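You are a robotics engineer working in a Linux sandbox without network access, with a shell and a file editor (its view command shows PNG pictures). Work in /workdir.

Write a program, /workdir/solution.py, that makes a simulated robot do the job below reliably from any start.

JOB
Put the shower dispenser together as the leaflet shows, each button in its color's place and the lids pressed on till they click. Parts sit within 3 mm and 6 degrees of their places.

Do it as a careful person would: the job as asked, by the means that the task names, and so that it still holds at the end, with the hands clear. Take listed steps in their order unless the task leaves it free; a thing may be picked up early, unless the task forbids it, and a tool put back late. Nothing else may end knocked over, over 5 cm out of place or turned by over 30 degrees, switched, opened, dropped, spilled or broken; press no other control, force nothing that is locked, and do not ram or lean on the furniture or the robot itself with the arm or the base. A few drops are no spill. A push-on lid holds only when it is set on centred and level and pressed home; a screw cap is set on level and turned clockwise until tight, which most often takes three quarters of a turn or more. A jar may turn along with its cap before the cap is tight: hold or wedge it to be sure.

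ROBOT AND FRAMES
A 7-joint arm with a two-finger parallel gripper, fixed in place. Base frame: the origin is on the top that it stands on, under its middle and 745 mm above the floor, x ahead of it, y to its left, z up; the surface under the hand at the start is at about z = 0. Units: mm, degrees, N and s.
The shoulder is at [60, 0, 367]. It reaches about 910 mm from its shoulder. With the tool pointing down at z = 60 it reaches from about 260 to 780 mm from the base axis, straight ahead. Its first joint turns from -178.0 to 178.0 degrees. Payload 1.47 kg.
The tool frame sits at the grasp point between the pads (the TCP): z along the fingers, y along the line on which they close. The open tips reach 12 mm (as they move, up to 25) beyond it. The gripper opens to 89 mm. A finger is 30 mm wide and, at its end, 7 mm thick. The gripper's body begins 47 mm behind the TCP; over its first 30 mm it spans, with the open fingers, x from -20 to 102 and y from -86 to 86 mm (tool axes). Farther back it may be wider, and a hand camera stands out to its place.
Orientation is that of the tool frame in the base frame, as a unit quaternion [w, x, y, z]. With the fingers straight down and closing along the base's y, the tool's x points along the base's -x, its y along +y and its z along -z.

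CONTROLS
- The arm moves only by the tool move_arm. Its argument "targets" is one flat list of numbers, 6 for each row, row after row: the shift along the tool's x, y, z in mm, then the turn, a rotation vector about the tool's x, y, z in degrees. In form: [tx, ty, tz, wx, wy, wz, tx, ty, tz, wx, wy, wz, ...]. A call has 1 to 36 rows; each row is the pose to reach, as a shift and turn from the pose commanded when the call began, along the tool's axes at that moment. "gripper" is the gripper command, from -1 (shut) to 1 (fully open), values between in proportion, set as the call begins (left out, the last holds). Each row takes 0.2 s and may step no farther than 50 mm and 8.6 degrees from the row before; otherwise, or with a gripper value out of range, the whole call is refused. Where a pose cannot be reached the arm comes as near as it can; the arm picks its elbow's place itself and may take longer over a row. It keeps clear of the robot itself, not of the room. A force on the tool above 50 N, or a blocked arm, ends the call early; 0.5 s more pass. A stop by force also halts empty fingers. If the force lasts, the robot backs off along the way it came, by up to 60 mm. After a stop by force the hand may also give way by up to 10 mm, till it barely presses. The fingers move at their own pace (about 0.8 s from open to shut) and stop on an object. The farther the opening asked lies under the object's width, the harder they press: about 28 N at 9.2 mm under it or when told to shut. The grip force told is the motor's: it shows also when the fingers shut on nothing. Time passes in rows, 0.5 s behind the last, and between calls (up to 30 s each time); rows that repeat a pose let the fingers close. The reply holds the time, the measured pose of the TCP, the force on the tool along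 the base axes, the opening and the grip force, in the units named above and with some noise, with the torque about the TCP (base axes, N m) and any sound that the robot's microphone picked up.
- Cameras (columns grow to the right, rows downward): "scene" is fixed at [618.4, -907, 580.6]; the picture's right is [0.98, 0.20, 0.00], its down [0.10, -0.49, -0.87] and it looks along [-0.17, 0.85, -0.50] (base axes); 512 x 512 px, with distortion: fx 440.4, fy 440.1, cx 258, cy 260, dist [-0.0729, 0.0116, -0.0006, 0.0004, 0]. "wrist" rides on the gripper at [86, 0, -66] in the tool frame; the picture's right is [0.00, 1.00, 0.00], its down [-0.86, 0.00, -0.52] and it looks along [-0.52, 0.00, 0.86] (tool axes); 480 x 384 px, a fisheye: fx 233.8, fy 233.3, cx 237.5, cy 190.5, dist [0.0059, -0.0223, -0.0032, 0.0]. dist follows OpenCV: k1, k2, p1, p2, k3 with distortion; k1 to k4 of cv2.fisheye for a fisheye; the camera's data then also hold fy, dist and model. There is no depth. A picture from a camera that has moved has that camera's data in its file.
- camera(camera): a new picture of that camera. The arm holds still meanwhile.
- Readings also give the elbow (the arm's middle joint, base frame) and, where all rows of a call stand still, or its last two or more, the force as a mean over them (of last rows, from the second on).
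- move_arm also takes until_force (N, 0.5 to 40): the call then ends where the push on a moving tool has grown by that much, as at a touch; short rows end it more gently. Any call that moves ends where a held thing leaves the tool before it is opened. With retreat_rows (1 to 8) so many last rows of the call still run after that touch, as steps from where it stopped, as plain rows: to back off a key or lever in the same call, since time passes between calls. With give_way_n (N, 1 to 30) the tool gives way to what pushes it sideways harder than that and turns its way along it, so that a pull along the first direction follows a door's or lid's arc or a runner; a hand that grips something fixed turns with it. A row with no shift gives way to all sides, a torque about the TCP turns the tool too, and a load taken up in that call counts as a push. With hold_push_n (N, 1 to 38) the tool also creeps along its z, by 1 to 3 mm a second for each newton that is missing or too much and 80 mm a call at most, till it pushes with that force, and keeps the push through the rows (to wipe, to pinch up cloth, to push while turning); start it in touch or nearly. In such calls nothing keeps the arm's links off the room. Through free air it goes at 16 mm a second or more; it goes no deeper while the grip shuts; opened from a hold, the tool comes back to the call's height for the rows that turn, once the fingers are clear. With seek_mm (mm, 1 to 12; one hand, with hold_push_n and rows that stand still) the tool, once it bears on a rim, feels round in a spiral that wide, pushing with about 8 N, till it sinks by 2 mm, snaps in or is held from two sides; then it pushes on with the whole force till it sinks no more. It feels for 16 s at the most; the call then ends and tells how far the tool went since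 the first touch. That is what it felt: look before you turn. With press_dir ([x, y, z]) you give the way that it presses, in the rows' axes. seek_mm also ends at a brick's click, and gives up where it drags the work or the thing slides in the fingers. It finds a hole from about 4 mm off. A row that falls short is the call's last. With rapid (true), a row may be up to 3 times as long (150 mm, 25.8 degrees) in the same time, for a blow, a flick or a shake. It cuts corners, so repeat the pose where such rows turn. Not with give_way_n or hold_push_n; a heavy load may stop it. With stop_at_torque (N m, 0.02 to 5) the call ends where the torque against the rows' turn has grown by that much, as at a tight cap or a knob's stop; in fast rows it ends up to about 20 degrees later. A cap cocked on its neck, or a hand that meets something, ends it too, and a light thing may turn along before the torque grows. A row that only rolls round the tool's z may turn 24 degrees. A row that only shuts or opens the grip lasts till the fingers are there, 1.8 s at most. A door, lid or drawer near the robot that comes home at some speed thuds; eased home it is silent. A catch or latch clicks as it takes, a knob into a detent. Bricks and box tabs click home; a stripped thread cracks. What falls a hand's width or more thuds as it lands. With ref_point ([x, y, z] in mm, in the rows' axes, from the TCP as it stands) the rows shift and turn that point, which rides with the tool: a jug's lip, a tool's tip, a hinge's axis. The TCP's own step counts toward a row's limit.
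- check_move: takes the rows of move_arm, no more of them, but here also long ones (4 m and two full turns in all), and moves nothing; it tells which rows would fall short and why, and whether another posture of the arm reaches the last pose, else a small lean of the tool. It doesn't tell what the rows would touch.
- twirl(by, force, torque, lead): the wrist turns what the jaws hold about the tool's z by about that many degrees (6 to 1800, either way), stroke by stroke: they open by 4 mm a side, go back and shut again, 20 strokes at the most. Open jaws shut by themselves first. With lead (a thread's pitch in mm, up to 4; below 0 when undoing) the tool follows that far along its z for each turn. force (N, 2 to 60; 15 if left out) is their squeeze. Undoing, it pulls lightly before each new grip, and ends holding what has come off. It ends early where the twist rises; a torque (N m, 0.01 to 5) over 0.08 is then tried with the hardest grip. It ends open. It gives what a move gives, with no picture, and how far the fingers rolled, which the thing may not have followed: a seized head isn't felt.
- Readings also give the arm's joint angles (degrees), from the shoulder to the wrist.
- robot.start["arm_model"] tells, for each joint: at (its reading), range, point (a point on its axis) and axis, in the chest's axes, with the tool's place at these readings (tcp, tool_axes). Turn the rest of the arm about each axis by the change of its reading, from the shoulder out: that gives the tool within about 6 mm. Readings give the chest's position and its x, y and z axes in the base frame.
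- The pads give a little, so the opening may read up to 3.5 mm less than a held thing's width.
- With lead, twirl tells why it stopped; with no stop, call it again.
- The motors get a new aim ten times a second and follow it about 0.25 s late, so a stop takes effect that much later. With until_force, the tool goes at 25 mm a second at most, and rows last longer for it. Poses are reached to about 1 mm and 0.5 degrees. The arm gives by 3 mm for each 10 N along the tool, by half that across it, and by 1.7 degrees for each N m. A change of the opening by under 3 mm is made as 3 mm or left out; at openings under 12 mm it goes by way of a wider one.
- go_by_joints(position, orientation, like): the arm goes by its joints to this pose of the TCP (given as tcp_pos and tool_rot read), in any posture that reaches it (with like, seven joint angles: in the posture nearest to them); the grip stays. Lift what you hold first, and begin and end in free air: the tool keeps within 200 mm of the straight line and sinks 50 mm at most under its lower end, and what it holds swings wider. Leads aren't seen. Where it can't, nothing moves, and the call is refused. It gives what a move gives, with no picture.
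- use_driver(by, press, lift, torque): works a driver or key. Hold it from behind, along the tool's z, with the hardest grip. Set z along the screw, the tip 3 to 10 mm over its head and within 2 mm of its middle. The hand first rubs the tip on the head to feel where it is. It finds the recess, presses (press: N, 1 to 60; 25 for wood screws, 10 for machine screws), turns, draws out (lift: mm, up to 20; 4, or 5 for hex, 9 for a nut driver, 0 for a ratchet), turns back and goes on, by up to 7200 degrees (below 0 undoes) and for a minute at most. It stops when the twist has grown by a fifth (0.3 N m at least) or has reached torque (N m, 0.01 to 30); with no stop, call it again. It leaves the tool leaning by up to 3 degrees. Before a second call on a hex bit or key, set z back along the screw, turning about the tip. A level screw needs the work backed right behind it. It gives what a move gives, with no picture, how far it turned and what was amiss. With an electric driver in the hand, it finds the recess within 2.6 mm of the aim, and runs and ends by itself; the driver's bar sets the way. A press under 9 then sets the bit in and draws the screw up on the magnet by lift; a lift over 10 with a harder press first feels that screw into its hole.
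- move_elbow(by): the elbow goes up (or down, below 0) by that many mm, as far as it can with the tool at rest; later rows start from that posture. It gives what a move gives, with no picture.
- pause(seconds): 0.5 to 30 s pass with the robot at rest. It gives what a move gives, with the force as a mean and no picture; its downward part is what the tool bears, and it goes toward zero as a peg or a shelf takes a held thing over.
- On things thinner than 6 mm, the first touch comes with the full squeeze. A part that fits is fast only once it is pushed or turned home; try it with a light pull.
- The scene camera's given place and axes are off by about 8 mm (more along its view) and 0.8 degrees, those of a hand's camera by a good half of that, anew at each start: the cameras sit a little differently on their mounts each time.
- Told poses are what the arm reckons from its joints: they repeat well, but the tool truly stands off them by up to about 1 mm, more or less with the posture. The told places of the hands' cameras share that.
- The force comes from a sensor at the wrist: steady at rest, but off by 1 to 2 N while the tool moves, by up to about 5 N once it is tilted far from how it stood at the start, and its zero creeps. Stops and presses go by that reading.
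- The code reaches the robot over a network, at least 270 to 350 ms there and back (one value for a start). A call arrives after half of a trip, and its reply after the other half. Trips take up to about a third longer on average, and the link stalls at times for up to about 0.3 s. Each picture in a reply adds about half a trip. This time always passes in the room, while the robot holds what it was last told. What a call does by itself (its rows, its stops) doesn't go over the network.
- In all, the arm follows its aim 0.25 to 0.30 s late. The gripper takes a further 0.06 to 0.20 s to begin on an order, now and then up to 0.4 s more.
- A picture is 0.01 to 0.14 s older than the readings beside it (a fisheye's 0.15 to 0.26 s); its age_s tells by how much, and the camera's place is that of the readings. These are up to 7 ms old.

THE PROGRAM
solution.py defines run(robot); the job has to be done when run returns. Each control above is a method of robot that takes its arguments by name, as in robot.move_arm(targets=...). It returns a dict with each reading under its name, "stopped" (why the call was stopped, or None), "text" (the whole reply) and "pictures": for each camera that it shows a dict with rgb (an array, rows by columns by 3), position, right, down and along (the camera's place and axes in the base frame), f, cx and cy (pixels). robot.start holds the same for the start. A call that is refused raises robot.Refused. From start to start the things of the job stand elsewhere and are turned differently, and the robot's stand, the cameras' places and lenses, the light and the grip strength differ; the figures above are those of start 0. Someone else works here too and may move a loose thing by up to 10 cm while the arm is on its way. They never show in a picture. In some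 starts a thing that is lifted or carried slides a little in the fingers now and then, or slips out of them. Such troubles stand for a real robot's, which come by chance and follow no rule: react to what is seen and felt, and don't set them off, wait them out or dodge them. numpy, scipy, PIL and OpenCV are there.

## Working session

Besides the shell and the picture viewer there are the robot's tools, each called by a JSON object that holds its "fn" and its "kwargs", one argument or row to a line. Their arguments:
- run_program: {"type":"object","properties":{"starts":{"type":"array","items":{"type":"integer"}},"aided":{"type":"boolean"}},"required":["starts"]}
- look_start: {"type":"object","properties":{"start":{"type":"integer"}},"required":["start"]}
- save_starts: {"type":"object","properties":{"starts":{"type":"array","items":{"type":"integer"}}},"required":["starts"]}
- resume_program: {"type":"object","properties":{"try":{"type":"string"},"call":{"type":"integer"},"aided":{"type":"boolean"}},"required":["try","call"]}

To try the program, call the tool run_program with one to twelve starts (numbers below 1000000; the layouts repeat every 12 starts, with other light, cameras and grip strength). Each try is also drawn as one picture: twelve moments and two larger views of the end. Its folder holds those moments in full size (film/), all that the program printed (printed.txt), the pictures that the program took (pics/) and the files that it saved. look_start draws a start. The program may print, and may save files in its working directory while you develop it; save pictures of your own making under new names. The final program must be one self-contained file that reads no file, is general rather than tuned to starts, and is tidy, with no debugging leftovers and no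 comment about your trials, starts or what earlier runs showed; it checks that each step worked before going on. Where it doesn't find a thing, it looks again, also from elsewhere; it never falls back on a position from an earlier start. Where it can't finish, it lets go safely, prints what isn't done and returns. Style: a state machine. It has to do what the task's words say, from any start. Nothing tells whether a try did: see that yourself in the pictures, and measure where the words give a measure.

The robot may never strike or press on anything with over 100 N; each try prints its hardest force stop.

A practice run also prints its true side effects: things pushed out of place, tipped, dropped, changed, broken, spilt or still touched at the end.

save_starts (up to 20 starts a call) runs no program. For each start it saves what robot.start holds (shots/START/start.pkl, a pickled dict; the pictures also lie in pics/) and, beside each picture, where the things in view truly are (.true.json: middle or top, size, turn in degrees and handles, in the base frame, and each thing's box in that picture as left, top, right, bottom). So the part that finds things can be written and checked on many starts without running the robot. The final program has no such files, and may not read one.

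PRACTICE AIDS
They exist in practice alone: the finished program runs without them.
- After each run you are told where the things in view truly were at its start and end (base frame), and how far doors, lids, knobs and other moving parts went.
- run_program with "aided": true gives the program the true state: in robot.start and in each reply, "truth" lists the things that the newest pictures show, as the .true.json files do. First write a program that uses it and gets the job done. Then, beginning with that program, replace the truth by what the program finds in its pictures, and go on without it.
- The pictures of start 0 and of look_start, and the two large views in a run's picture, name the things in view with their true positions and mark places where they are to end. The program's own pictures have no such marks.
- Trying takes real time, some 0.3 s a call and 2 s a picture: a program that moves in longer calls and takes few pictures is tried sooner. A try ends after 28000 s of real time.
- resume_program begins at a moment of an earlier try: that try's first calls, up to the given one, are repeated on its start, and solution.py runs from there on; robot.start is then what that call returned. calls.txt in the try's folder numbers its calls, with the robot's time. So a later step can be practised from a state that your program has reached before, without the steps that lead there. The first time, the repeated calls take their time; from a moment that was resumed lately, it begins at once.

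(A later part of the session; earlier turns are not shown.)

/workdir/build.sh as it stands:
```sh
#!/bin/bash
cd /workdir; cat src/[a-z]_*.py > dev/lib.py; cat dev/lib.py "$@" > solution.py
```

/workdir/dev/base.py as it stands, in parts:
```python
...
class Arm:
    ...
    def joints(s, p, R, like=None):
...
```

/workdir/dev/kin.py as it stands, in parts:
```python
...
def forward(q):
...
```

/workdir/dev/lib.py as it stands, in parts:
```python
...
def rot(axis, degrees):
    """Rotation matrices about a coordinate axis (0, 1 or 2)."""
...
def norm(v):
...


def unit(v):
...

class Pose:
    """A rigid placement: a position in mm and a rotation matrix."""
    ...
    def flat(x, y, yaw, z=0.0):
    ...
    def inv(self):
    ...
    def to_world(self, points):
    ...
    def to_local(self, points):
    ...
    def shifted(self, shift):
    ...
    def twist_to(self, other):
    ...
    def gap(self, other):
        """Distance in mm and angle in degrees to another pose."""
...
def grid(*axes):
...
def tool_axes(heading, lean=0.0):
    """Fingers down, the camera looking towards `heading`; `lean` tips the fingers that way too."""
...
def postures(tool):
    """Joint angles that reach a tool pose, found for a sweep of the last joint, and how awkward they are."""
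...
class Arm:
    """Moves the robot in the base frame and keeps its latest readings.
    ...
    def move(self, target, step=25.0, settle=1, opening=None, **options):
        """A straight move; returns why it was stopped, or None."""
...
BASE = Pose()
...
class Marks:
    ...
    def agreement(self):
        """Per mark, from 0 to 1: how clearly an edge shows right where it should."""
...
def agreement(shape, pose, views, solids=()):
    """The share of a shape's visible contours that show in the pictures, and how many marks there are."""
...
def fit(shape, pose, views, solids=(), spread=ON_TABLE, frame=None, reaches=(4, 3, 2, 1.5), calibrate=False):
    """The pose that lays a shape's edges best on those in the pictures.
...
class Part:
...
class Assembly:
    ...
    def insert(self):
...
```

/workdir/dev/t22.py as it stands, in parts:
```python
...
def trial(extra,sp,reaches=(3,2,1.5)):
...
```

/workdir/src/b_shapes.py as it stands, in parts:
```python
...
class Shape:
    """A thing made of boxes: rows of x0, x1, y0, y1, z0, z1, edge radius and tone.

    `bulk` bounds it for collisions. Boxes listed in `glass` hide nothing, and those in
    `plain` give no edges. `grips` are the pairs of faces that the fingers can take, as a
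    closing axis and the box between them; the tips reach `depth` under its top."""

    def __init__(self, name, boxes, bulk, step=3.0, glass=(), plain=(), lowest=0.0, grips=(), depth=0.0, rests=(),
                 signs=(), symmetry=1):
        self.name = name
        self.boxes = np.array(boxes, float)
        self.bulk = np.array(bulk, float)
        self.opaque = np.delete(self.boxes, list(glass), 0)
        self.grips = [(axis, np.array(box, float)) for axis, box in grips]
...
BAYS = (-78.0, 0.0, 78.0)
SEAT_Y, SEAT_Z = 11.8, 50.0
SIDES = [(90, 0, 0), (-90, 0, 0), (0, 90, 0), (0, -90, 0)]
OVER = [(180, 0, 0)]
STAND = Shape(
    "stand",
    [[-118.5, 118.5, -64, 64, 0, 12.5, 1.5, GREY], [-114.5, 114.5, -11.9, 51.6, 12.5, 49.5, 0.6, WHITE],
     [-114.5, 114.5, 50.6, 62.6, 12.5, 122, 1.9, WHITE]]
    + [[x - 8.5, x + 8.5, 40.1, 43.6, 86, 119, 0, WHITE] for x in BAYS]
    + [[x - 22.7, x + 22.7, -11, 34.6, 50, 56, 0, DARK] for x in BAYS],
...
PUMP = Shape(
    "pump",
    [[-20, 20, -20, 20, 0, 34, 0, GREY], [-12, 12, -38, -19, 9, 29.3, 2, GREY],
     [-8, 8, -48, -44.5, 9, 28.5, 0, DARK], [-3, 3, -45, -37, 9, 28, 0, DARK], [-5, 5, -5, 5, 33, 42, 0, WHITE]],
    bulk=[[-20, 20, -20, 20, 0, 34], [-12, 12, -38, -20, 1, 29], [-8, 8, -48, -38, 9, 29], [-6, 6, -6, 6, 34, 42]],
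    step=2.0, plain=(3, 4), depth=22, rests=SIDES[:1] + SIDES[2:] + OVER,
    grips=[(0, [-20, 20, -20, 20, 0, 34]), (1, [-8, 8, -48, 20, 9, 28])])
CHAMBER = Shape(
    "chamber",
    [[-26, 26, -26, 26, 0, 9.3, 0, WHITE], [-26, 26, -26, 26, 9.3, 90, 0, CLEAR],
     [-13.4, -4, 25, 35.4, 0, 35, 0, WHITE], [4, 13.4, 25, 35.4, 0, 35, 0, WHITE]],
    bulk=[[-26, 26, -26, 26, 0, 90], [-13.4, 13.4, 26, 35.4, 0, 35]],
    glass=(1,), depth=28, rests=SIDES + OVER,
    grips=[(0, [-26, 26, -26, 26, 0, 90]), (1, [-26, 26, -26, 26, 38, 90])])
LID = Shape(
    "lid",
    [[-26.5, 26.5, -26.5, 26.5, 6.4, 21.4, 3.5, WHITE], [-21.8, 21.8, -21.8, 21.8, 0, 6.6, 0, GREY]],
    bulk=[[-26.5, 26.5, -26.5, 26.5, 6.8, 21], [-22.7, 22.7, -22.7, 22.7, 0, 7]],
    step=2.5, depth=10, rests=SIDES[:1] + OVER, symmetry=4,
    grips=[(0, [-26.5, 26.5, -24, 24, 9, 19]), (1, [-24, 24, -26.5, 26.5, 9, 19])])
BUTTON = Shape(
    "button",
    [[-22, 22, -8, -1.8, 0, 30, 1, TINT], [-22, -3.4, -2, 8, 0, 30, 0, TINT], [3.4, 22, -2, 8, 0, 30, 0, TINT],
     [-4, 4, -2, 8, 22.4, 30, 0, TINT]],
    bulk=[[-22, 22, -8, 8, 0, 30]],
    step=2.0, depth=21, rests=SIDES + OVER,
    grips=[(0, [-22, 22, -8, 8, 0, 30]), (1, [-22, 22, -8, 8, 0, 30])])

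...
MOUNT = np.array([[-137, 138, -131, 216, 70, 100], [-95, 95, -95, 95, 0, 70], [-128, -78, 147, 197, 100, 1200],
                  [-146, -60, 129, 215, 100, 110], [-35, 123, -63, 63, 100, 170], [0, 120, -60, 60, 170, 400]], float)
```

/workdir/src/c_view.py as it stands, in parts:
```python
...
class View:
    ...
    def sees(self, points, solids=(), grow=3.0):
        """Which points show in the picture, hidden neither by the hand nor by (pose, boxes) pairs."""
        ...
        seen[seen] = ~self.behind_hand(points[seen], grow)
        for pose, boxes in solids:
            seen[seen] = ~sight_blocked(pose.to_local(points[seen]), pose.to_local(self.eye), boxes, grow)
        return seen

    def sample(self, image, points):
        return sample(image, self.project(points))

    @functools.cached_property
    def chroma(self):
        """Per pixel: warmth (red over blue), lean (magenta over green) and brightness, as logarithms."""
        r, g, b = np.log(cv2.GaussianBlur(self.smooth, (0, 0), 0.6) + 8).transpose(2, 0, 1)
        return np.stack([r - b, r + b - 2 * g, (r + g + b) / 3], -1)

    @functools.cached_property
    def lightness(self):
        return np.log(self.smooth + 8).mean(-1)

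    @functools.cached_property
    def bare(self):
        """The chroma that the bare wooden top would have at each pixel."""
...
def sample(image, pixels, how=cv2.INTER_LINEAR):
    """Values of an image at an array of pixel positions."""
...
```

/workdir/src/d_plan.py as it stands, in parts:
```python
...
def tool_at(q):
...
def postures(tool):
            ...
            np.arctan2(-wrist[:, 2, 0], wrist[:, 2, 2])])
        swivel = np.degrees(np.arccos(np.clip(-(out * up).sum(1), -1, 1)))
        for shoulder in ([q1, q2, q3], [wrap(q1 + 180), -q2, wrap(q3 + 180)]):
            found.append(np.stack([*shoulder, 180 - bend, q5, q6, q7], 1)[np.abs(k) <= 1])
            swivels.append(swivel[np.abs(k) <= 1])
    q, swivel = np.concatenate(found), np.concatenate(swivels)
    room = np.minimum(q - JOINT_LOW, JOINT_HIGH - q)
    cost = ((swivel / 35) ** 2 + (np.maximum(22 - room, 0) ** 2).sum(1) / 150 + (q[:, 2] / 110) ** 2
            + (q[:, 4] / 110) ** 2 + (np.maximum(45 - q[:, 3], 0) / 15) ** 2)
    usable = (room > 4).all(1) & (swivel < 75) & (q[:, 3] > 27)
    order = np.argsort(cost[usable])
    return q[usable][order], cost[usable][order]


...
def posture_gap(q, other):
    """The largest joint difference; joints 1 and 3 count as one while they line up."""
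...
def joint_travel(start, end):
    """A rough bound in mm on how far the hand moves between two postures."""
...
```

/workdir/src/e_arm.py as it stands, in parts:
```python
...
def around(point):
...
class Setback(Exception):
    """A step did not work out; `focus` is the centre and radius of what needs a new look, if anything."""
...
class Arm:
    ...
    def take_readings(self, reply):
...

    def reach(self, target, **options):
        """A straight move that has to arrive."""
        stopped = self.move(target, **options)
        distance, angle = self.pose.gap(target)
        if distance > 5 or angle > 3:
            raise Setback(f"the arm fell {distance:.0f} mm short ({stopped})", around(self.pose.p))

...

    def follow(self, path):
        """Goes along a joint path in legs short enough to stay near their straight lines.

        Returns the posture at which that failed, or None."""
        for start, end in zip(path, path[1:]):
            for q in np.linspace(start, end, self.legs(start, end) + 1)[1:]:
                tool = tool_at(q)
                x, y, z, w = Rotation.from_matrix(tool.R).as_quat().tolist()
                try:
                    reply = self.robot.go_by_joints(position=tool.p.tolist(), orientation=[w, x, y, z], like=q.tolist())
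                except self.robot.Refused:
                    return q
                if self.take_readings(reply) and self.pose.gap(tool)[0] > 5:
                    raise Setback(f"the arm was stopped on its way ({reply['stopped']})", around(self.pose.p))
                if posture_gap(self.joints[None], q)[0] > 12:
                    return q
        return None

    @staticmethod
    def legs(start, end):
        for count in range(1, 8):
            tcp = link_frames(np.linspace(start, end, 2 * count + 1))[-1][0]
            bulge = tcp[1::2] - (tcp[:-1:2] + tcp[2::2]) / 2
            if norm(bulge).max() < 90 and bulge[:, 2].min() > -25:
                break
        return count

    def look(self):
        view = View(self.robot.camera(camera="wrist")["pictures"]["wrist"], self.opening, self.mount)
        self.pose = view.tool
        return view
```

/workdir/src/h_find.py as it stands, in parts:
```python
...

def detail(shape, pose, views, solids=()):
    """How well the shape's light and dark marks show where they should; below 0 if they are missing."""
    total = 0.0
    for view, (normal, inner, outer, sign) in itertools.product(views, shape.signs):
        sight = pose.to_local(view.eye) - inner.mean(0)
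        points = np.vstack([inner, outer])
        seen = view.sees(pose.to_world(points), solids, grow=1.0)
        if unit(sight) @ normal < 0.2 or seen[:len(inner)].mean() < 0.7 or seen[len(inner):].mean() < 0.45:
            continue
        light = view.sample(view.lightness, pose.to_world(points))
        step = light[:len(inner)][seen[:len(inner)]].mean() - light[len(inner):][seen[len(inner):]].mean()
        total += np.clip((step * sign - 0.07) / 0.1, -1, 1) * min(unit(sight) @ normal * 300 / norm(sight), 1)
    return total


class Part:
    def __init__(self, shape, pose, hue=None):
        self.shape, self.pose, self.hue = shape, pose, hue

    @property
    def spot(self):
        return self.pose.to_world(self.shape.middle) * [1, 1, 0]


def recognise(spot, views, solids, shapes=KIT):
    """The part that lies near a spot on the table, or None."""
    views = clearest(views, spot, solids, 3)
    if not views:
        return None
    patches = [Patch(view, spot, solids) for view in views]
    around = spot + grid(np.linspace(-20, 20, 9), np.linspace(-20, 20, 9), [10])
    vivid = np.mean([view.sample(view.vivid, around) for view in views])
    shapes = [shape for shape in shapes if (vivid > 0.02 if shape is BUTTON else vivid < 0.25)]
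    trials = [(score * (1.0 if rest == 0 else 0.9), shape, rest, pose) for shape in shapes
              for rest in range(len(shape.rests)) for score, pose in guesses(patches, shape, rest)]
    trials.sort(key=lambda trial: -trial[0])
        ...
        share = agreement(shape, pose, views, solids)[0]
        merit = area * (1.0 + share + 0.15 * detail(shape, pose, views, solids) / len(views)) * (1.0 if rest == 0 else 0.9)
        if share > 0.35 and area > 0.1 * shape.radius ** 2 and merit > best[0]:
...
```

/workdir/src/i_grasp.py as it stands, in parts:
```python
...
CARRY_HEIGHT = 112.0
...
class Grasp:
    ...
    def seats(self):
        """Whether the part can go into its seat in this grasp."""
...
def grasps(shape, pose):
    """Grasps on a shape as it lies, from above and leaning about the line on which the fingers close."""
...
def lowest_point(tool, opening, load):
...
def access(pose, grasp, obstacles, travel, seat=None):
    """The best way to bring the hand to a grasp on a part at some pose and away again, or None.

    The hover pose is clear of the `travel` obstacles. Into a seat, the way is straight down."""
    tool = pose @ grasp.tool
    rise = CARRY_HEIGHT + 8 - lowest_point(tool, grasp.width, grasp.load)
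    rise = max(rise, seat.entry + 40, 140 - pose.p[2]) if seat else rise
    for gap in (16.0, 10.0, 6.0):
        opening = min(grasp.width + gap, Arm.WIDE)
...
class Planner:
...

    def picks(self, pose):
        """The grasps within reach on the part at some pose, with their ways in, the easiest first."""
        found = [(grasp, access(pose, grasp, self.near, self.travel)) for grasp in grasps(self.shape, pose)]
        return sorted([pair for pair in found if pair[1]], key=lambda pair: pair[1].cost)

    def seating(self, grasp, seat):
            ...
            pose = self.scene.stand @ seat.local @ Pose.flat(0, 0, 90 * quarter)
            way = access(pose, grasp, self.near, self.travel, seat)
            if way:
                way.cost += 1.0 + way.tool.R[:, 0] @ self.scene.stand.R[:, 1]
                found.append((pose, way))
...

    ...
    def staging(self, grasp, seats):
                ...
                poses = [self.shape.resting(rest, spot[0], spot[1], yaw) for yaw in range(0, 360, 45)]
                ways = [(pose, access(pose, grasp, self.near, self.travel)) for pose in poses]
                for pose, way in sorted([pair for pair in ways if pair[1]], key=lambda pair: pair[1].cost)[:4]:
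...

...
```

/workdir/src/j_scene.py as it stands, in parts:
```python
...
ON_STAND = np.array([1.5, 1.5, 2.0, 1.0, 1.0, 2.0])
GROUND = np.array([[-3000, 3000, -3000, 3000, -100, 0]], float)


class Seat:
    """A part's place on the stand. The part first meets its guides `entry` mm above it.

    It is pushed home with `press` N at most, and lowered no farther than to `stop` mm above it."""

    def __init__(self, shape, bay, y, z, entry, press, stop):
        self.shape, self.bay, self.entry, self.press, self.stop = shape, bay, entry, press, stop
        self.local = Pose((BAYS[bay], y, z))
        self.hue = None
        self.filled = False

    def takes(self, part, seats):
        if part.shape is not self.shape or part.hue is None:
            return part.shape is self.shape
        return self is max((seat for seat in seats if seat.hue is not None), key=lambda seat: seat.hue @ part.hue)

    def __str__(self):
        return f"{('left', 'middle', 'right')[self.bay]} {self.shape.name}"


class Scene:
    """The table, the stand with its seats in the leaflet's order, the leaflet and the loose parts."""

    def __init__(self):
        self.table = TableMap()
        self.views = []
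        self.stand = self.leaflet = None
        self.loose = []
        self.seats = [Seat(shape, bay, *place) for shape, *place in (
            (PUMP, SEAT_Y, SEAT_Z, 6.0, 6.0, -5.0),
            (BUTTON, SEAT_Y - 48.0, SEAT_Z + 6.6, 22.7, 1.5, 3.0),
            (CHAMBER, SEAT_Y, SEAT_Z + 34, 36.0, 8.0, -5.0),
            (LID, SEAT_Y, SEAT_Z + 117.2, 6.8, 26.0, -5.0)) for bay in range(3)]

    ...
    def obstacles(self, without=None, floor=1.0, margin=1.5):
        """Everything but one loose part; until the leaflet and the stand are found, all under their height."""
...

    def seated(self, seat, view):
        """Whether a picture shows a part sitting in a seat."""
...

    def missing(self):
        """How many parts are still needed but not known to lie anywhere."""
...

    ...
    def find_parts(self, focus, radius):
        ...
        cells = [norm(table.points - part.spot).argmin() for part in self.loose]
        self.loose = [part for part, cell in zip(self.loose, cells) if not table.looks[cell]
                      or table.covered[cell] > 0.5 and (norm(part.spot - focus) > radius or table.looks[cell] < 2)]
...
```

```bash
cd /workdir && cp -r src tmp/src_022 && python3 - <<'E'
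import re
def sub(f,a,b,n=1):
    s=open(f).read(); assert a in s,(f,a); open(f,'w').write(s.replace(a,b,n))
f='src/b_shapes.py'
sub(f,'''    closing axis and the box between them; the tips reach `depth` under its top."""''',
'''    closing axis and the box between them; the tips reach `depth` under its top. `rests` are
    the turns after which it lies still. `signs` tell its faces apart: a face's normal, a line
    of points on it, a step to either side, and whether the line stands out from its sides."""''')
sub(f,'''    step=2.0, plain=(3, 4), depth=22, rests=SIDES[:1] + SIDES[2:] + OVER,
    grips=[(0, [-20, 20, -20, 20, 0, 34]), (1, [-8, 8, -48, 20, 9, 28])])''',
'''    step=2.0, plain=(3, 4), depth=22, rests=SIDES[1:] + [(163, 0, 0), (-152, 0, 0), (0, 152, 0), (0, -152, 0)],
    grips=[(0, [-20, 20, -20, 20, 0, 34]), (1, [-8, 8, -48, 20, 9, 28])],
    signs=[(Z, grid([-3, 3], [-3, 3], [41]), 13 * aside, True) for aside in (X, Y)])''')
sub(f,"glass=(1,), depth=28, rests=SIDES + OVER,","glass=(1,), depth=28, rests=SIDES[:1] + SIDES[2:] + OVER + [(-99.7, 0, 0)],")
sub(f,'''(1, [-24, 24, -26.5, 26.5, 9, 19])])''','''(1, [-24, 24, -26.5, 26.5, 9, 19])],
    signs=[(side * Z, line + [0, 0, 12 + 9 * side], 24.5 * aside, side < 0) for side in (1, -1)
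           for line, aside in ((grid([0], [-12, 0, 12], [0]), X), (grid([-12, 0, 12], [0], [0]), Y))])''')
sub(f,'''(1, [-22, 22, -8, 8, 0, 30])])''','''(1, [-22, 22, -8, 8, 0, 30])],
    signs=[(side * Y, grid([0], [8 * side], z), 9 * X, side > 0 and z[0] < 22)
           for side in (1, -1) for z in ([2, 4.5, 7], [11, 15, 19], [25.5, 27.5])]
    + [(side * Z, grid([0], [1, 3.5, 6], [15 + 15 * side]), 14 * X, side < 0) for side in (1, -1)])''')
f='src/c_view.py'
sub(f,'''    @functools.cached_property
    def lightness(self):
        return np.log(self.smooth + 8).mean(-1)

''','')
f='src/h_find.py'
s=open(f).read()
a=s.index('def detail'); b=s.index('class Part')
s=s[:a]+'''def detail(shape, pose, views, solids=()):
    """How well a shape's signs show as they should, per picture; below 0 if they speak against the pose."""
    total = 0.0
    for view, (normal, line, aside, stands_out) in itertools.product(views, shape.signs):
        sight = pose.to_local(view.eye) - line.mean(0)
        lines = pose.to_world([line, line + aside, line - aside])
        if unit(sight) @ normal > 0.25 and view.sees(np.vstack(lines), solids, grow=1.0).all():
            tones = np.log(view.sample(view.smooth, lines) + 8).mean(1)
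            contrast = np.clip((norm(tones[1:] - tones[0]).min() - 0.32) / 0.12, -1, 1)
            total += (contrast if stands_out else -contrast) * min(unit(sight) @ normal * 400 / norm(sight), 1)
    return total / len(views)


'''+s[b:]
s=s.replace('''class Part:
    def __init__(self, shape, pose, hue=None):
        self.shape, self.pose, self.hue = shape, pose, hue
''','''class Part:
    """A loose part; `seat` is set if it lies astray on the stand, close to that seat."""

    def __init__(self, shape, pose, seat=None):
        self.shape, self.pose, self.seat = shape, pose, seat
        self.hue = seat and seat.hue
        self.examined = bool(seat)
''')
s=s.replace("0.15 * detail(shape, pose, views, solids) / len(views))","0.2 * detail(shape, pose, views, solids))")
open(f,'w').write(s)

f='src/d_plan.py'
sub(f,"+ (q[:, 4] / 110) ** 2 + (np.maximum(45 - q[:, 3], 0) / 15) ** 2)","+ (q[:, 4] / 110) ** 2 + (np.maximum(45 - q[:, 3], 0) / 15) ** 2 + np.clip((40 - q[:, 5]) / 5, 0, 4))")
f='src/e_arm.py'
sub(f,'''    def reach(self, target, **options):''','''    def can_reach(self, target):
        reply = self.robot.check_move(targets=np.ravel(self.rows(target, 15.0)).tolist())
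        return "would fall short: row" not in reply["text"]

    def reach(self, target, **options):''')
s=open(f).read()
a=s.index('    def follow'); b=s.index('    @staticmethod\n    def legs')
s=s[:a]+'''    def follow(self, path):
        """Goes along a joint path in legs short enough to stay near their straight lines.

        Returns the posture at which that failed, or None."""
        for start, end in zip(path, path[1:]):
            for q in np.linspace(start, end, self.legs(start, end) + 1)[1:]:
                tool = tool_at(q)
                x, y, z, w = Rotation.from_matrix(tool.R).as_quat().tolist()
                try:
                    reply = self.robot.go_by_joints(position=tool.p.tolist(), orientation=[w, x, y, z], like=q.tolist())
                except self.robot.Refused:
                    if self.trace(q):
                        continue
                    return q
                if self.take_readings(reply) and self.pose.gap(tool)[0] > 5:
                    raise Setback(f"the arm was stopped on its way ({reply['stopped']})", around(self.pose.p))
                if posture_gap(self.joints[None], q)[0] > 12:
                    return q
        return None

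    def trace(self, q):
        """Takes the tool along the curve that it would follow if the joints went straight to a posture near by."""
        if np.abs(q - self.joints).max() > 100:
            return False
        count = int(max(joint_travel(self.joints, q) / 20, np.abs(q - self.joints).sum() / 6)) + 1
        tools = [tool_at(between) for between in np.linspace(self.joints, q, count + 1)[1:]]
        for first in range(0, count, 20):
            rows = np.ravel([self.pose.twist_to(tool) for tool in tools[first:first + 20]]).tolist()
            if "would fall short: row" in self.robot.check_move(targets=rows)["text"]:
                return False
            if stopped := self.take_readings(self.robot.move_arm(targets=rows)):
                raise Setback(f"the arm was stopped on its way ({stopped})", around(self.pose.p))
        return True

'''+s[b:]
s=s.replace('''    def can_reach(self, target):
        reply = self.robot.check_move(targets=np.ravel(self.rows(target, 15.0)).tolist())
        return "would fall short: row" not in reply["text"]
''','''    def can_run(self, rows):
        return "would fall short: row" not in self.robot.check_move(targets=np.ravel(rows).tolist())["text"]
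''').replace('''            rows = np.ravel([self.pose.twist_to(tool) for tool in tools[first:first + 20]]).tolist()
            if "would fall short: row" in self.robot.check_move(targets=rows)["text"]:
                return False
            if stopped := self.take_readings(self.robot.move_arm(targets=rows)):''','''            rows = [self.pose.twist_to(tool) for tool in tools[first:first + 20]]
            if not self.can_run(rows):
                return False
            if stopped := self.take_readings(self.robot.move_arm(targets=np.ravel(rows).tolist())):''')
open(f,'w').write(s)
E
grep -h 'go_by_joints' runs/022_start1*/log.txt | grep REFUSED | sed 's/.*\[//; s/\]//' | awk '{print $6}' | sort -n | tr '\n' ' ' | cut -c1-600
```

```text
-68.8 -57.3 -56.6 -54.5 -54.5 -54.4 -53. -52.9 -51.8 -51.4 -51. -51. -50.2 -49.4 -48.9 -48.8 -47.9 -47.9 -47.5 -47.3 -47.3 -46.9 -46.8 -46.8 -46.7 -46.1 -45.9 -45.9 -45.8 -45.7 -45.4 -45. -45. -44.5 -44.5 -44.2 -44. -43.2 -43.1 -43.1 -42.9 -42.8 -42.2 -41.4 -41.4 -41.3 -41.3 -41.2 -41.1 -41. -40.4 -40.4 -40.4 -40.3 -40.1 -40. -39.9 -39.7 -39.4 -39.3 -39.2 -39.2 -39.2 -39. -38.8 -38.4 -38. -38. -37.9 -37.7 -37.6 -37.6 -37.4 -37.1 -36.9 -36.8 -36.7 -36.7 -36.6 -36.5 -36.5 -36.4 -36.3 -36.2 -35.8 -35.7 -35.7 -35.4 -35.3 -35.3 -35.2 -35.1 -34.4 -34.1 -33.4 -33.4 -33.4 -33. -32.7 -32.7 -32.2 -32.2 
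```

```bash
cd /workdir && grep -h 'go_by_joints' runs/022_start1*/log.txt | grep REFUSED | sed 's/.*\[//; s/\]//' | awk '{print int($6/10)*10}' | sort -n | uniq -c | tr '\n' ' '; for r in runs/022_start1*; do grep -c REFUSED $r/log.txt; done; grep -h REFUSED runs/022_start14/log.txt | sed 's/.*nothing moved//' | awk 'NR%150==20' | head; grep -B14 -m1 'no way to put' runs/022_start14/log.txt | cut -c1-170; python3 - <<'E'
import sys; sys.path.insert(0,'/workdir/dev')
from viz import *
for h in (0,90,180,270):
  for p in ([400,0,150],[250,0,150],[700,0,150]):
    q,c=postures(Pose(p,tool_axes(h))); print(h,p,q[0].round(),c[0].round(1))
E
```

```text
      1 -60      12 -50      43 -40      62 -30      32 -20      18 -10     212 0     147 10     244 20      73 30       5 40       5 50      52 60       3 70       7 80 46
13
529
285
37
6
 [  39.2   -5.1 -113.4  119.9  -59.2   36.3   15.2]
 [-28.6   9.  -45.7 120.7 -48.5  28.8  18.7]
 [-10.2  15.4 -68.9 126.4 -39.9  19.3  14.9]
 [-44.1  40.4 -57.5 105.8 -62.6  22.2 -21.1]
   #115 go_by_joints REFUSED it found no way there; nothing moved [-21.2  12.5 -52.8 126.6 -46.9  19.4  10.7]
   #116 go_by_joints REFUSED it found no way there; nothing moved [-12.1  22.  -57.6 112.5 -42.9  24.6  15.6]
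   #117 go_by_joints REFUSED it found no way there; nothing moved [  42.    -3.4 -129.4  123.8  -63.2   24.    15.2]
   #118 go_by_joints REFUSED it found no way there; nothing moved [-36.6  24.8 -48.9 114.  -48.8  27.3   9.2]
   #119 go_by_joints REFUSED it found no way there; nothing moved [-28.6  12.9 -34.7 118.2 -47.9  26.3   9.2]
   #120 go_by_joints REFUSED it found no way there; nothing moved [-20.7  15.3 -61.8 119.6 -43.3  24.6  11.7]
   #121 go_by_joints REFUSED it found no way there; nothing moved [  42.6  -16.2 -124.6  113.7  -58.5   28.7   15.2]
   #122 go_by_joints REFUSED it found no way there; nothing moved [  30.4  -20.  -113.   114.7  -58.    30.3   15.2]
   #123 go_by_joints REFUSED it found no way there; nothing moved [-13.3  22.1 -50.7 106.8 -47.2  29.5  15.5]
   #124 go_by_joints REFUSED it found no way there; nothing moved [-36.   13.9 -47.5 119.2 -51.   26.5   9.2]
   #125 go_by_joints REFUSED it found no way there; nothing moved [ -5.6   9.9 -52.4 128.6 -47.4  19.9  16.1]
   #126 go_by_joints REFUSED it found no way there; nothing moved [  47.8  -15.7 -112.3  116.2  -58.5   35.5   15.2]
   #127 go_by_joints REFUSED it found no way there; nothing moved [  49.6   -1.7 -129.5  114.1  -59.    17.9   15.2]
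   #128 go_by_joints REFUSED it found no way there; nothing moved [  39.5   -3.3 -124.   115.5  -61.    30.5   15.2]
SETBACK there is no way to put the pump anywhere
0 [400, 0, 150] [  77.  -17.  -82.  154.  -33.   33. -156.] 1.0
0 [250, 0, 150] [ 86. -21. -72. 159. 143. -34.  48.] 2.4
0 [700, 0, 150] [ -26.   52.   37.   81.  -34.   59. -162.] 1.4
90 [400, 0, 150] [ -0.  -3.   0. 155.   0.  28.  90.] 0.0
90 [250, 0, 150] [ -86.  -21.   72.  159. -143.  -34. -138.] 2.4
90 [700, 0, 150] [ 0. 45. -0. 82.  0. 53. 90.] 0.0
180 [400, 0, 150] [ -0.  -3.   0. 155.   0.  28.   0.] 0.0
180 [250, 0, 150] [  86.  -21.  -72.  159.  143.  -34. -132.] 2.4
180 [700, 0, 150] [ 0. 45. -0. 82.  0. 53.  0.] 0.0
270 [400, 0, 150] [ -0.  -3.   0. 155.   0.  28. -90.] 0.0
270 [250, 0, 150] [ 86. -21. -72. 159. 143. -34. 138.] 2.4
270 [700, 0, 150] [  0.  45.  -0.  82.   0.  53. -90.] 0.0
```

```bash
cd /workdir && cat > dev/x2.py <<'E'


def run(robot):
    np.set_printoptions(precision=0, suppress=True, linewidth=170)
    arm = Arm(robot); rng = np.random.default_rng(1)
    arm.move(arm.pose.shifted(60 * Z))
    print(robot.check_move(targets=[0, 0, 10, 0, 0, 0])['text'][:200])
    out = []
    for k in range(70):
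        r, b, z = rng.uniform(250, 560), rng.uniform(-60, 10), rng.uniform(200, 300)
        tool = Pose(rot(2, b) @ X * r + z * Z, tool_axes(rng.uniform(90, 270) + b, rng.choice([0, 0, -15, 15, 30])))
        q, c = postures(tool)
        q = q[c < 7]
        if not len(q): continue
        q = q[rng.integers(len(q))]
        if np.abs(q - arm.joints).max() > 150: continue
        t = tool_at(q); x, y, zz, w = Rotation.from_matrix(t.R).as_quat().tolist(); q0 = arm.joints
        try:
            arm.take_readings(robot.go_by_joints(position=t.p.tolist(), orientation=[w, x, y, zz], like=q.tolist())); res = f'ok {posture_gap(arm.joints[None], q)[0]:.0f}'
        except robot.Refused:
            res = f'REF trace {arm.trace(q)} gap {arm.pose.gap(t)[0]:.0f} {posture_gap(arm.joints[None], q)[0]:.0f}'
        out.append((q[5], f'{q} from6 {q0[5]:.0f} {res}'))
    open('out.txt', 'w').write('\n'.join(s for _, s in sorted(out)))
E
./build.sh dev/x2.py
```

```text
(no output)
```

{"fn": "run_program", "kwargs": {
  "starts": [12]
}}

```text
start 12: the program ran to its end; ended at 119 s after 44 calls; force stops 0; side effects: none; picture: runs/023_start12/film.png
truly, at the start (base frame, mm): dispenser stand middle [370.0, -154.0, 61.0], turned -135.0 degrees; pump middle [166.0, 87.0, 21.0], turned 149.0 degrees; orange button middle [184.0, 224.0, 15.0], turned -41.0 degrees; soap chamber middle [575.0, -181.0, 45.0], turned -52.0 degrees; pump middle [489.0, 175.0, 21.0], turned -90.0 degrees; purple button middle [541.0, -54.0, 15.0], turned -73.0 degrees; soap chamber middle [375.0, 34.0, 45.0], turned 143.0 degrees; pump middle [106.0, 272.0, 21.0], turned 122.0 degrees; green button middle [472.0, 70.0, 15.0], turned -26.0 degrees; soap chamber middle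 [782.0, -226.0, 45.0], turned 35.0 degrees; chamber lid middle [596.0, -329.0, 11.0], turned 35.0 degrees; chamber lid middle [757.0, -58.0, 11.0], turned 113.0 degrees; chamber lid middle [462.0, -289.0, 11.0], turned 172.0 degrees
truly, at the end (base frame, mm): dispenser stand middle [370.0, -154.0, 61.0], turned -135.0 degrees; pump middle [166.0, 87.0, 21.0], turned 149.0 degrees; orange button middle [184.0, 224.0, 15.0], turned -41.0 degrees; soap chamber middle [575.0, -181.0, 45.0], turned -52.0 degrees; pump middle [489.0, 175.0, 21.0], turned -90.0 degrees; purple button middle [541.0, -54.0, 15.0], turned -73.0 degrees; soap chamber middle [375.0, 34.0, 45.0], turned 143.0 degrees; pump middle [106.0, 272.0, 21.0], turned 122.0 degrees; green button middle [472.0, 70.0, 15.0], turned -26.0 degrees; soap chamber middle [782.0, -226.0, 45.0], turned 35.0 degrees; chamber lid middle [596.0, -329.0, 11.0], turned 35.0 degrees; chamber lid middle [757.0, -58.0, 11.0], turned 113.0 degrees; chamber lid middle [462.0, -289.0, 11.0], turned 172.0 degrees
every row is in reach
```

```bash
cd /workdir && cat runs/023_start12/out.txt | sed 's/\.//g; s/  */ /g'
```

```text
[ 18 36 -40 95 -154 -58 102] from6 67 ok 2
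[-87 18 82 124 140 -58 -75] from6 80 ok 0
[-19 -18 21 150 29 44 -87] from6 69 ok 1
[ 63 -6 -103 136 -31 45 105] from6 62 ok 1
[ 27 3 -45 131 3 47 -51] from6 49 ok 1
[ 66 18 -126 143 -1 48 -87] from6 80 ok 2
[ 11 -17 -74 136 -21 51 -24] from6 68 ok 2
[-11 -48 -11 176 -11 52 81] from6 76 ok 1
[-49 9 34 120 -6 53 81] from6 53 ok 1
[-86 12 24 116 -6 53 6] from6 55 ok 0
[-149 17 149 142 -11 54 33] from6 58 ok 3
[-73 -57 56 160 44 55 12] from6 44 ok 3
[ -8 -47 -40 169 -35 56 0] from6 45 ok 1
[-96 -32 55 148 32 56 36] from6 48 ok 2
[ 8 -39 -59 152 -57 57 93] from6 76 ok 3
[-123 -19 105 127 8 58 -57] from6 83 ok 1
[-157 -13 95 130 33 58 54] from6 74 ok 1
[ 107 45 -159 168 35 61 -111] from6 88 ok 2
[-14 -61 -71 160 -47 62 -66] from6 62 ok 1
[ 38 -27 -30 157 -14 62 12] from6 65 ok 1
[-117 29 104 127 -31 64 -12] from6 83 ok 1
[ 18 -46 -38 155 -29 67 63] from6 52 ok 1
[ 8 -76 -72 164 -66 67 -12] from6 56 ok 0
[ 4 28 -34 103 -11 69 -54] from6 95 ok 1
[ 7 21 -59 109 33 70 48] from6 63 ok 1
[ 31 -55 -53 156 -44 71 33] from6 70 ok 3
[-58 -48 51 161 37 76 -15] from6 -58 ok 3
[ -5 -54 -45 152 -37 76 114] from6 53 ok 0
[ 46 -62 -82 126 -63 80 87] from6 70 ok 4
[ 90 -43 -66 139 -40 83 6] from6 77 ok 4
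[-40 -73 46 166 44 83 -87] from6 58 REF trace True gap 0 28
[-90 -64 73 134 60 83 -3] from6 54 ok 4
[-132 62 111 136 -56 83 21] from6 55 ok 1
[-95 -68 54 148 49 88 -99] from6 55 ok 5
[ -4 -51 -41 151 -36 89 -15] from6 50 ok 1
[-70 27 34 93 -15 95 3] from6 64 ok 1
```

```bash
cd /workdir && sed -i 's/rng.uniform(250, 560), rng.uniform(-60, 10), rng.uniform(200, 300)/rng.uniform(250, 460), rng.uniform(-5, 25), rng.uniform(150, 190)/; s/q = q\[c < 7\]/q = q[(c < 9) \& (np.abs(q[:, 5]) < 44)]/; s/\[0, 0, -15, 15, 30\]/[0, 0, -15, 15]/; s/range(70)/range(90)/' dev/x2.py && ./build.sh dev/x2.py
```

```text
(no output)
```

{"fn": "run_program", "kwargs": {
  "starts": [12]
}}

```text
start 12: the program ran to its end; ended at 94 s after 36 calls; force stops 0; side effects: none; picture: runs/024_start12/film.png
truly, at the start (base frame, mm): dispenser stand middle [370.0, -154.0, 61.0], turned -135.0 degrees; pump middle [166.0, 87.0, 21.0], turned 149.0 degrees; orange button middle [184.0, 224.0, 15.0], turned -41.0 degrees; soap chamber middle [575.0, -181.0, 45.0], turned -52.0 degrees; pump middle [489.0, 175.0, 21.0], turned -90.0 degrees; purple button middle [541.0, -54.0, 15.0], turned -73.0 degrees; soap chamber middle [375.0, 34.0, 45.0], turned 143.0 degrees; pump middle [106.0, 272.0, 21.0], turned 122.0 degrees; green button middle [472.0, 70.0, 15.0], turned -26.0 degrees; soap chamber middle [782.0, -226.0, 45.0], turned 35.0 degrees; chamber lid middle [596.0, -329.0, 11.0], turned 35.0 degrees; chamber lid middle [757.0, -58.0, 11.0], turned 113.0 degrees; chamber lid middle [462.0, -289.0, 11.0], turned 172.0 degrees
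truly, at the end (base frame, mm): dispenser stand middle [370.0, -154.0, 61.0], turned -135.0 degrees; pump middle [166.0, 87.0, 21.0], turned 149.0 degrees; orange button middle [184.0, 224.0, 15.0], turned -41.0 degrees; soap chamber middle [575.0, -181.0, 45.0], turned -52.0 degrees; pump middle [489.0, 175.0, 21.0], turned -90.0 degrees; purple button middle [541.0, -54.0, 15.0], turned -73.0 degrees; soap chamber middle [375.0, 34.0, 45.0], turned 143.0 degrees; pump middle [106.0, 272.0, 21.0], turned 122.0 degrees; green button middle [472.0, 70.0, 15.0], turned -26.0 degrees; soap chamber middle [782.0, -226.0, 45.0], turned 35.0 degrees; chamber lid middle [596.0, -329.0, 11.0], turned 35.0 degrees; chamber lid middle [757.0, -58.0, 11.0], turned 113.0 degrees; chamber lid middle [462.0, -289.0, 11.0], turned 172.0 degrees; leaflet middle [306.0, 442.0, 133.0], turned -46.0 degrees
every row is in reach
```

```bash
cd /workdir && cat runs/024_start12/out.txt | sed 's/\.//g; s/  */ /g'
```

```text
[ 47 21 -31 119 -164 -43 150] from6 -36 ok 2
[ 115 -18 -98 139 152 -42 -132] from6 39 ok 7
[124 -20 -82 153 123 -42 -57] from6 39 ok 0
[ 139 -18 -106 139 153 -39 150] from6 39 ok 2
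[100 -14 -75 150 156 -36 -81] from6 40 ok 3
[ 67 8 -79 143 -166 -36 123] from6 40 ok 1
[ -56 -4 57 156 -138 -25 81] from6 -44 ok 0
[-37 -31 56 171 28 25 45] from6 32 REF trace True gap 0 58
[-158 37 139 174 -28 28 -24] from6 32 REF trace True gap 1 1
[ 52 -6 -40 153 -7 31 -45] from6 37 ok 1
[-162 9 161 157 -6 32 15] from6 38 ok 3
[-44 -13 57 156 20 34 -51] from6 27 ok 2
[ 7 -28 25 171 20 37 27] from6 42 ok 0
[ 154 22 -126 161 56 37 -105] from6 -43 ok 3
[ 140 18 -130 157 24 38 69] from6 38 ok 4
[100 -8 -97 142 -13 38 -9] from6 43 ok 2
[ 71 -27 -54 164 -36 39 21] from6 76 ok 2
[-37 -25 50 162 31 39 -21] from6 37 ok 2
[ 41 -10 -24 153 17 39 69] from6 -40 ok 0
[-19 -31 20 171 16 39 -39] from6 39 ok 2
[-23 -33 41 171 33 40 -75] from6 33 ok 0
[ 85 -22 -92 144 -36 41 33] from6 25 ok 2
[104 23 -86 143 36 41 54] from6 -42 ok 0
[ 49 -38 -65 162 -28 44 99] from6 -25 ok 4
```

```bash
cd /workdir && grep -n -B12 -A3 -m1 '#95 go_by' runs/022_start14/log.txt | cut -c1-150; grep -h REFUSED runs/022_start1[3567]/log.txt | sed 's/.*nothing moved//' | tr -d '[]' | awk '$6>45' | awk 'NR%8==1' | head -8;  grep -n 'go_by_joints' runs/022_start14/log.txt | grep -v REFUSED | tail -5 | cut -c1-120
```

```text
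114-   #87 182s move_arm  -> [ 202.1 -135.8   71.6] F[ 0.1 -0.1  0.2] w55.9 
115-   #88 look 18 ['pick', 'run']
116-     locate pump agree 0.78/164 at [ 200.2 -121.4    0.1] rot [-0. -0.] yaw 10.2
117-   #89 183s move_arm  -> [ 202.6 -133.1   63.9] F[ 0.3 -0.4  0.2] w55.9 
118-   #90 186s move_arm {'until_force': 7} -> [ 200.  -125.3   34.6] F[ 0.2 -0.1  0.1] w55.9 
119-   #91 188s move_arm {'gripper': -1.0} -> [ 200.2 -125.3   34.9] F[ 0.2 -0.2  0.7] w40.0 
120-   #92 190s move_arm  -> [ 207.3 -157.7  154.8] F[ 0.   0.  -0.5] w40.0 
121-carry t=190 pump middle pump
122-   #93 look 19 ['carry', 'run']
123-     check_load pump agree 0.70/112 at [ 206.5 -154.3  120.5] rot [-0.4  0.2] yaw 10.0
124-     held True [ 5.7  0.  34.1] [15.4 -0.   0. ]
125-   #94 193s go_by_joints  -> [ 273.6 -200.3  173.3] F[ 0.  -0.1 -0.5] w40.0 
126:   #95 go_by_joints REFUSED it found no way there; nothing moved [-16.   15.9 -44.6 140.8 -76.2 -14.1   8.2]
127-   #96 go_by_joints REFUSED it found no way there; nothing moved [-14.7  12.3 -58.5 139.6 -79.7 -13.6   7.5]
128-   #97 go_by_joints REFUSED it found no way there; nothing moved [-19.9   1.  -68.9 148.7 -83.7  -3.1  87. ]
129-   #98 go_by_joints REFUSED it found no way there; nothing moved [ 19.6  31.1 -77.8 138.8 -37.9  -7.5 160.4]
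 -78.9 -62.4  13.1 157.2  16.3  67.2 -15. 
 -78.9 -62.4  13.1 157.2  16.3  67.2 -15. 
 -78.9 -62.4  13.1 157.2  16.3  67.2 -15. 
684:   #549 622s go_by_joints  -> [ 281.3 -201.8  198.4] F[-0.3 -0.4  0.3] w60.0 
685:   #550 624s go_by_joints  -> [218.9  -0.9 151.9] F[-0.2 -0.3  0.1] w60.0 
702:   #561 642s go_by_joints  -> [390.7 -70.3 269. ] F[-0.6  0.2 -0.4] w44.0 
703:   #562 645s go_by_joints  -> [ 335.1 -299.8  201.6] F[-0.6 -0.2 -0.3] w44.0 
704:   #563 646s go_by_joints  -> [ 205.6 -358.6  172.1] F[-0.7  0.6  0.2] w44.0 
```

```bash
cd /workdir && python3 - <<'E'
import re
def sub(f,a,b,n=1):
    s=open(f).read(); assert a in s,(f,a); open(f,'w').write(s.replace(a,b,n))
sub('src/d_plan.py',"np.clip((40 - q[:, 5]) / 5, 0, 4))","np.clip(6 - np.abs(q[:, 5]) / 6, 0, 3))")
sub('src/e_arm.py','''                except self.robot.Refused:
                    if self.trace(q):
                        continue
                    return q
                if self.take_readings(reply) and self.pose.gap(tool)[0] > 5:
                    raise Setback(f"the arm was stopped on its way ({reply['stopped']})", around(self.pose.p))
                if posture_gap(self.joints[None], q)[0] > 12:
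                    return q
''','''                    if self.take_readings(reply) and self.pose.gap(tool)[0] > 5:
                        raise Setback(f"the arm was stopped on its way ({reply['stopped']})", around(self.pose.p))
                except self.robot.Refused:
                    if not self.trace(q):
                        return q
                if posture_gap(self.joints[None], q)[0] > (40 if np.allclose(q, path[-1]) else 15):
                    return q
''')
f='src/i_grasp.py'
sub(f,'''    The hover pose is clear of the `travel` obstacles. Into a seat, the way is straight down."""
    tool = pose @ grasp.tool
    rise = CARRY_HEIGHT + 8 - lowest_point(tool, grasp.width, grasp.load)
    rise = max(rise, seat.entry + 40, 140 - pose.p[2]) if seat else rise
''','''    The hover pose is clear of the `travel` obstacles. Into a seat, the way is straight down."""
    tool = pose @ grasp.tool
    rise = (seat.hover if seat else CARRY_HEIGHT + 8) - lowest_point(tool, grasp.width, grasp.load)
''')
sub(f,'''        found = [(grasp, access(pose, grasp, self.near, self.travel)) for grasp in grasps(self.shape, pose)]
        return sorted([pair for pair in found if pair[1]], key=lambda pair: pair[1].cost)
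''','''        seat = self.part.seat if pose is self.part.pose else None
        found = [(grasp, self.access(pose, grasp, seat)) for grasp in grasps(self.shape, pose)]
        return sorted([pair for pair in found if pair[1]], key=lambda pair: pair[1].cost)
''')
sub(f,'''    def picks(self, pose):''','''    def access(self, pose, grasp, seat=None):
        """A way in, dearer for each time that one like it has failed."""
        way = access(pose, grasp, self.near, self.travel, seat)
        if way:
            way.cost += 8.0 * sum(max(way.tool.gap(tool)) < 12 for tool in self.scene.failed)
        return way

    def picks(self, pose):''')
sub(f,"way = access(pose, grasp, self.near, self.travel, seat)\n            if way:\n                way.cost += 1.0","way = self.access(pose, grasp, seat)\n            if way:\n                way.cost += 1.0")
sub(f,"ways = [(pose, access(pose, grasp, self.near, self.travel)) for pose in poses]","ways = [(pose, self.access(pose, grasp)) for pose in poses]")

f='src/j_scene.py'
s=open(f).read()
a=s.index('class Seat:'); b=s.index('    def takes')
s=s[:a]+'''class Seat:
    """A part's place on the stand. The part first meets its guides `entry` mm above it.

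    It is brought there at the height `hover`, pushed home with `press` N at most, and lowered
    no farther than to `stop` mm above it."""

    def __init__(self, shape, bay, y, z, entry, hover, press, stop):
        self.shape, self.bay, self.entry, self.hover, self.press, self.stop = shape, bay, entry, hover, press, stop
        self.local = Pose((BAYS[bay], y, z))
        self.hue = None
        self.filled = False

    def tipped(self, angle):
        """The part's pose on the stand when the pump of its bay tips forward."""
        hinge = Pose((BAYS[self.bay], SEAT_Y - 20, SEAT_Z))
        return hinge @ Pose(R=rot(0, angle)) @ hinge.inv() @ self.local

    def strays(self):
        """Poses on the stand in which the part may have come to rest beside its place."""
        if self.shape is BUTTON:
            return [self.tipped(angle) for angle in (15, 26, 37, 48)] + [self.local.shifted(self.entry * Z)]
        yaws = (0, 22, 45, -22) if self.shape is LID else (0, 15, -15)
        return [self.local @ Pose.flat(x, y, yaw, min(self.entry, 8))
                for x, y, yaw in grid([0, -8, 8], [0, -8, 8], yaws)] + [self.local.shifted(self.entry * Z)]

'''+s[b:]
s=s.replace('''            (PUMP, SEAT_Y, SEAT_Z, 6.0, 6.0, -5.0),
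            (BUTTON, SEAT_Y - 48.0, SEAT_Z + 6.6, 22.7, 1.5, 3.0),
            (CHAMBER, SEAT_Y, SEAT_Z + 34, 36.0, 8.0, -5.0),
            (LID, SEAT_Y, SEAT_Z + 117.2, 6.8, 26.0, -5.0)) for bay in range(3)]''','''            (PUMP, SEAT_Y, SEAT_Z, 6.0, 140.0, 6.0, -5.0),
            (BUTTON, SEAT_Y - 47.6, SEAT_Z + 6.6, 22.7, 135.0, 1.5, -1.0),
            (CHAMBER, SEAT_Y, SEAT_Z + 34, 36.0, 185.0, 8.0, -5.0),
            (LID, SEAT_Y, SEAT_Z + 117.2, 6.8, 215.0, 26.0, -5.0)) for bay in range(3)]''')
s=s.replace("        self.loose = []\n","        self.loose = []\n        self.failed = []\n",1)
a=s.index('    def seated'); b=s.index('    def missing')
s=s[:a]+'''    def screens(self, without=None):
        """What hides things on the stand."""
        return [(BASE, MOUNT), (self.stand, STAND.opaque[:3])] + [
            (self.stand @ seat.local, seat.shape.opaque) for seat in self.seats if seat.filled and seat is not without]

    def seated(self, seat, views):
        """How well pictures show a part sitting in a seat, from 0 to 1."""
        target = self.stand @ seat.local
        pose = fit(seat.shape, target, views, self.screens(seat), spread=ON_STAND, frame=target)
        distance, angle = target.gap(pose)
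        return agreement(seat.shape, pose, views, self.screens(seat))[0] * (distance < 4 and angle < 5)

    def find_stray(self, seat, views):
        """How well pictures show the part of a seat lying beside its place, and that part."""
        best = (0.0, None)
        for pose in [self.stand @ local for local in seat.strays()]:
            pose = fit(seat.shape, pose, views, self.screens(seat), spread=ASTRAY, frame=pose, reaches=(6, 4, 3, 2, 1.5))
            if max((self.stand @ seat.local).gap(pose)) > 4:
                share = agreement(seat.shape, pose, views, self.screens(seat))[0]
                best = max(best, (share, Part(seat.shape, pose, seat)), key=lambda trial: trial[0])
        return best

    def review(self, views):
        """Brings up to date which seats are filled and what lies astray on the stand."""
        self.loose = [part for part in self.loose if not part.seat]
        for index, seat in enumerate(self.seats):
            if seat.shape is PUMP and self.seats[index + 6].filled or seat.filled and seat.shape is LID:
                continue
            if seat.filled or seat.shape is self.step() and self.missing():
                share = self.seated(seat, views)
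                stray_share, stray = self.find_stray(seat, views) if share < 0.5 else (0.0, None)
                astray = stray_share > max(share + 0.1, 0.4)
                seat.filled = not astray and share > (0.25 if seat.filled else 0.4)
                self.loose += [stray] * astray

    def step(self):
        """The shape that the leaflet's current step is about, or None when all is in place."""
        return next((seat.shape for seat in self.seats if not seat.filled), None)

'''+s[b:]
s=s.replace("GROUND = ","ASTRAY = np.array([4.0, 4.0, 4.0, 6.0, 6.0, 8.0])\nGROUND = ",1)
s=s.replace("self.loose = [part for part, cell in zip(self.loose, cells) if not table.looks[cell]","self.loose = [part for part, cell in zip(self.loose, cells) if part.seat or not table.looks[cell]")
open(f,'w').write(s)
E
```

```text
(no output)
```

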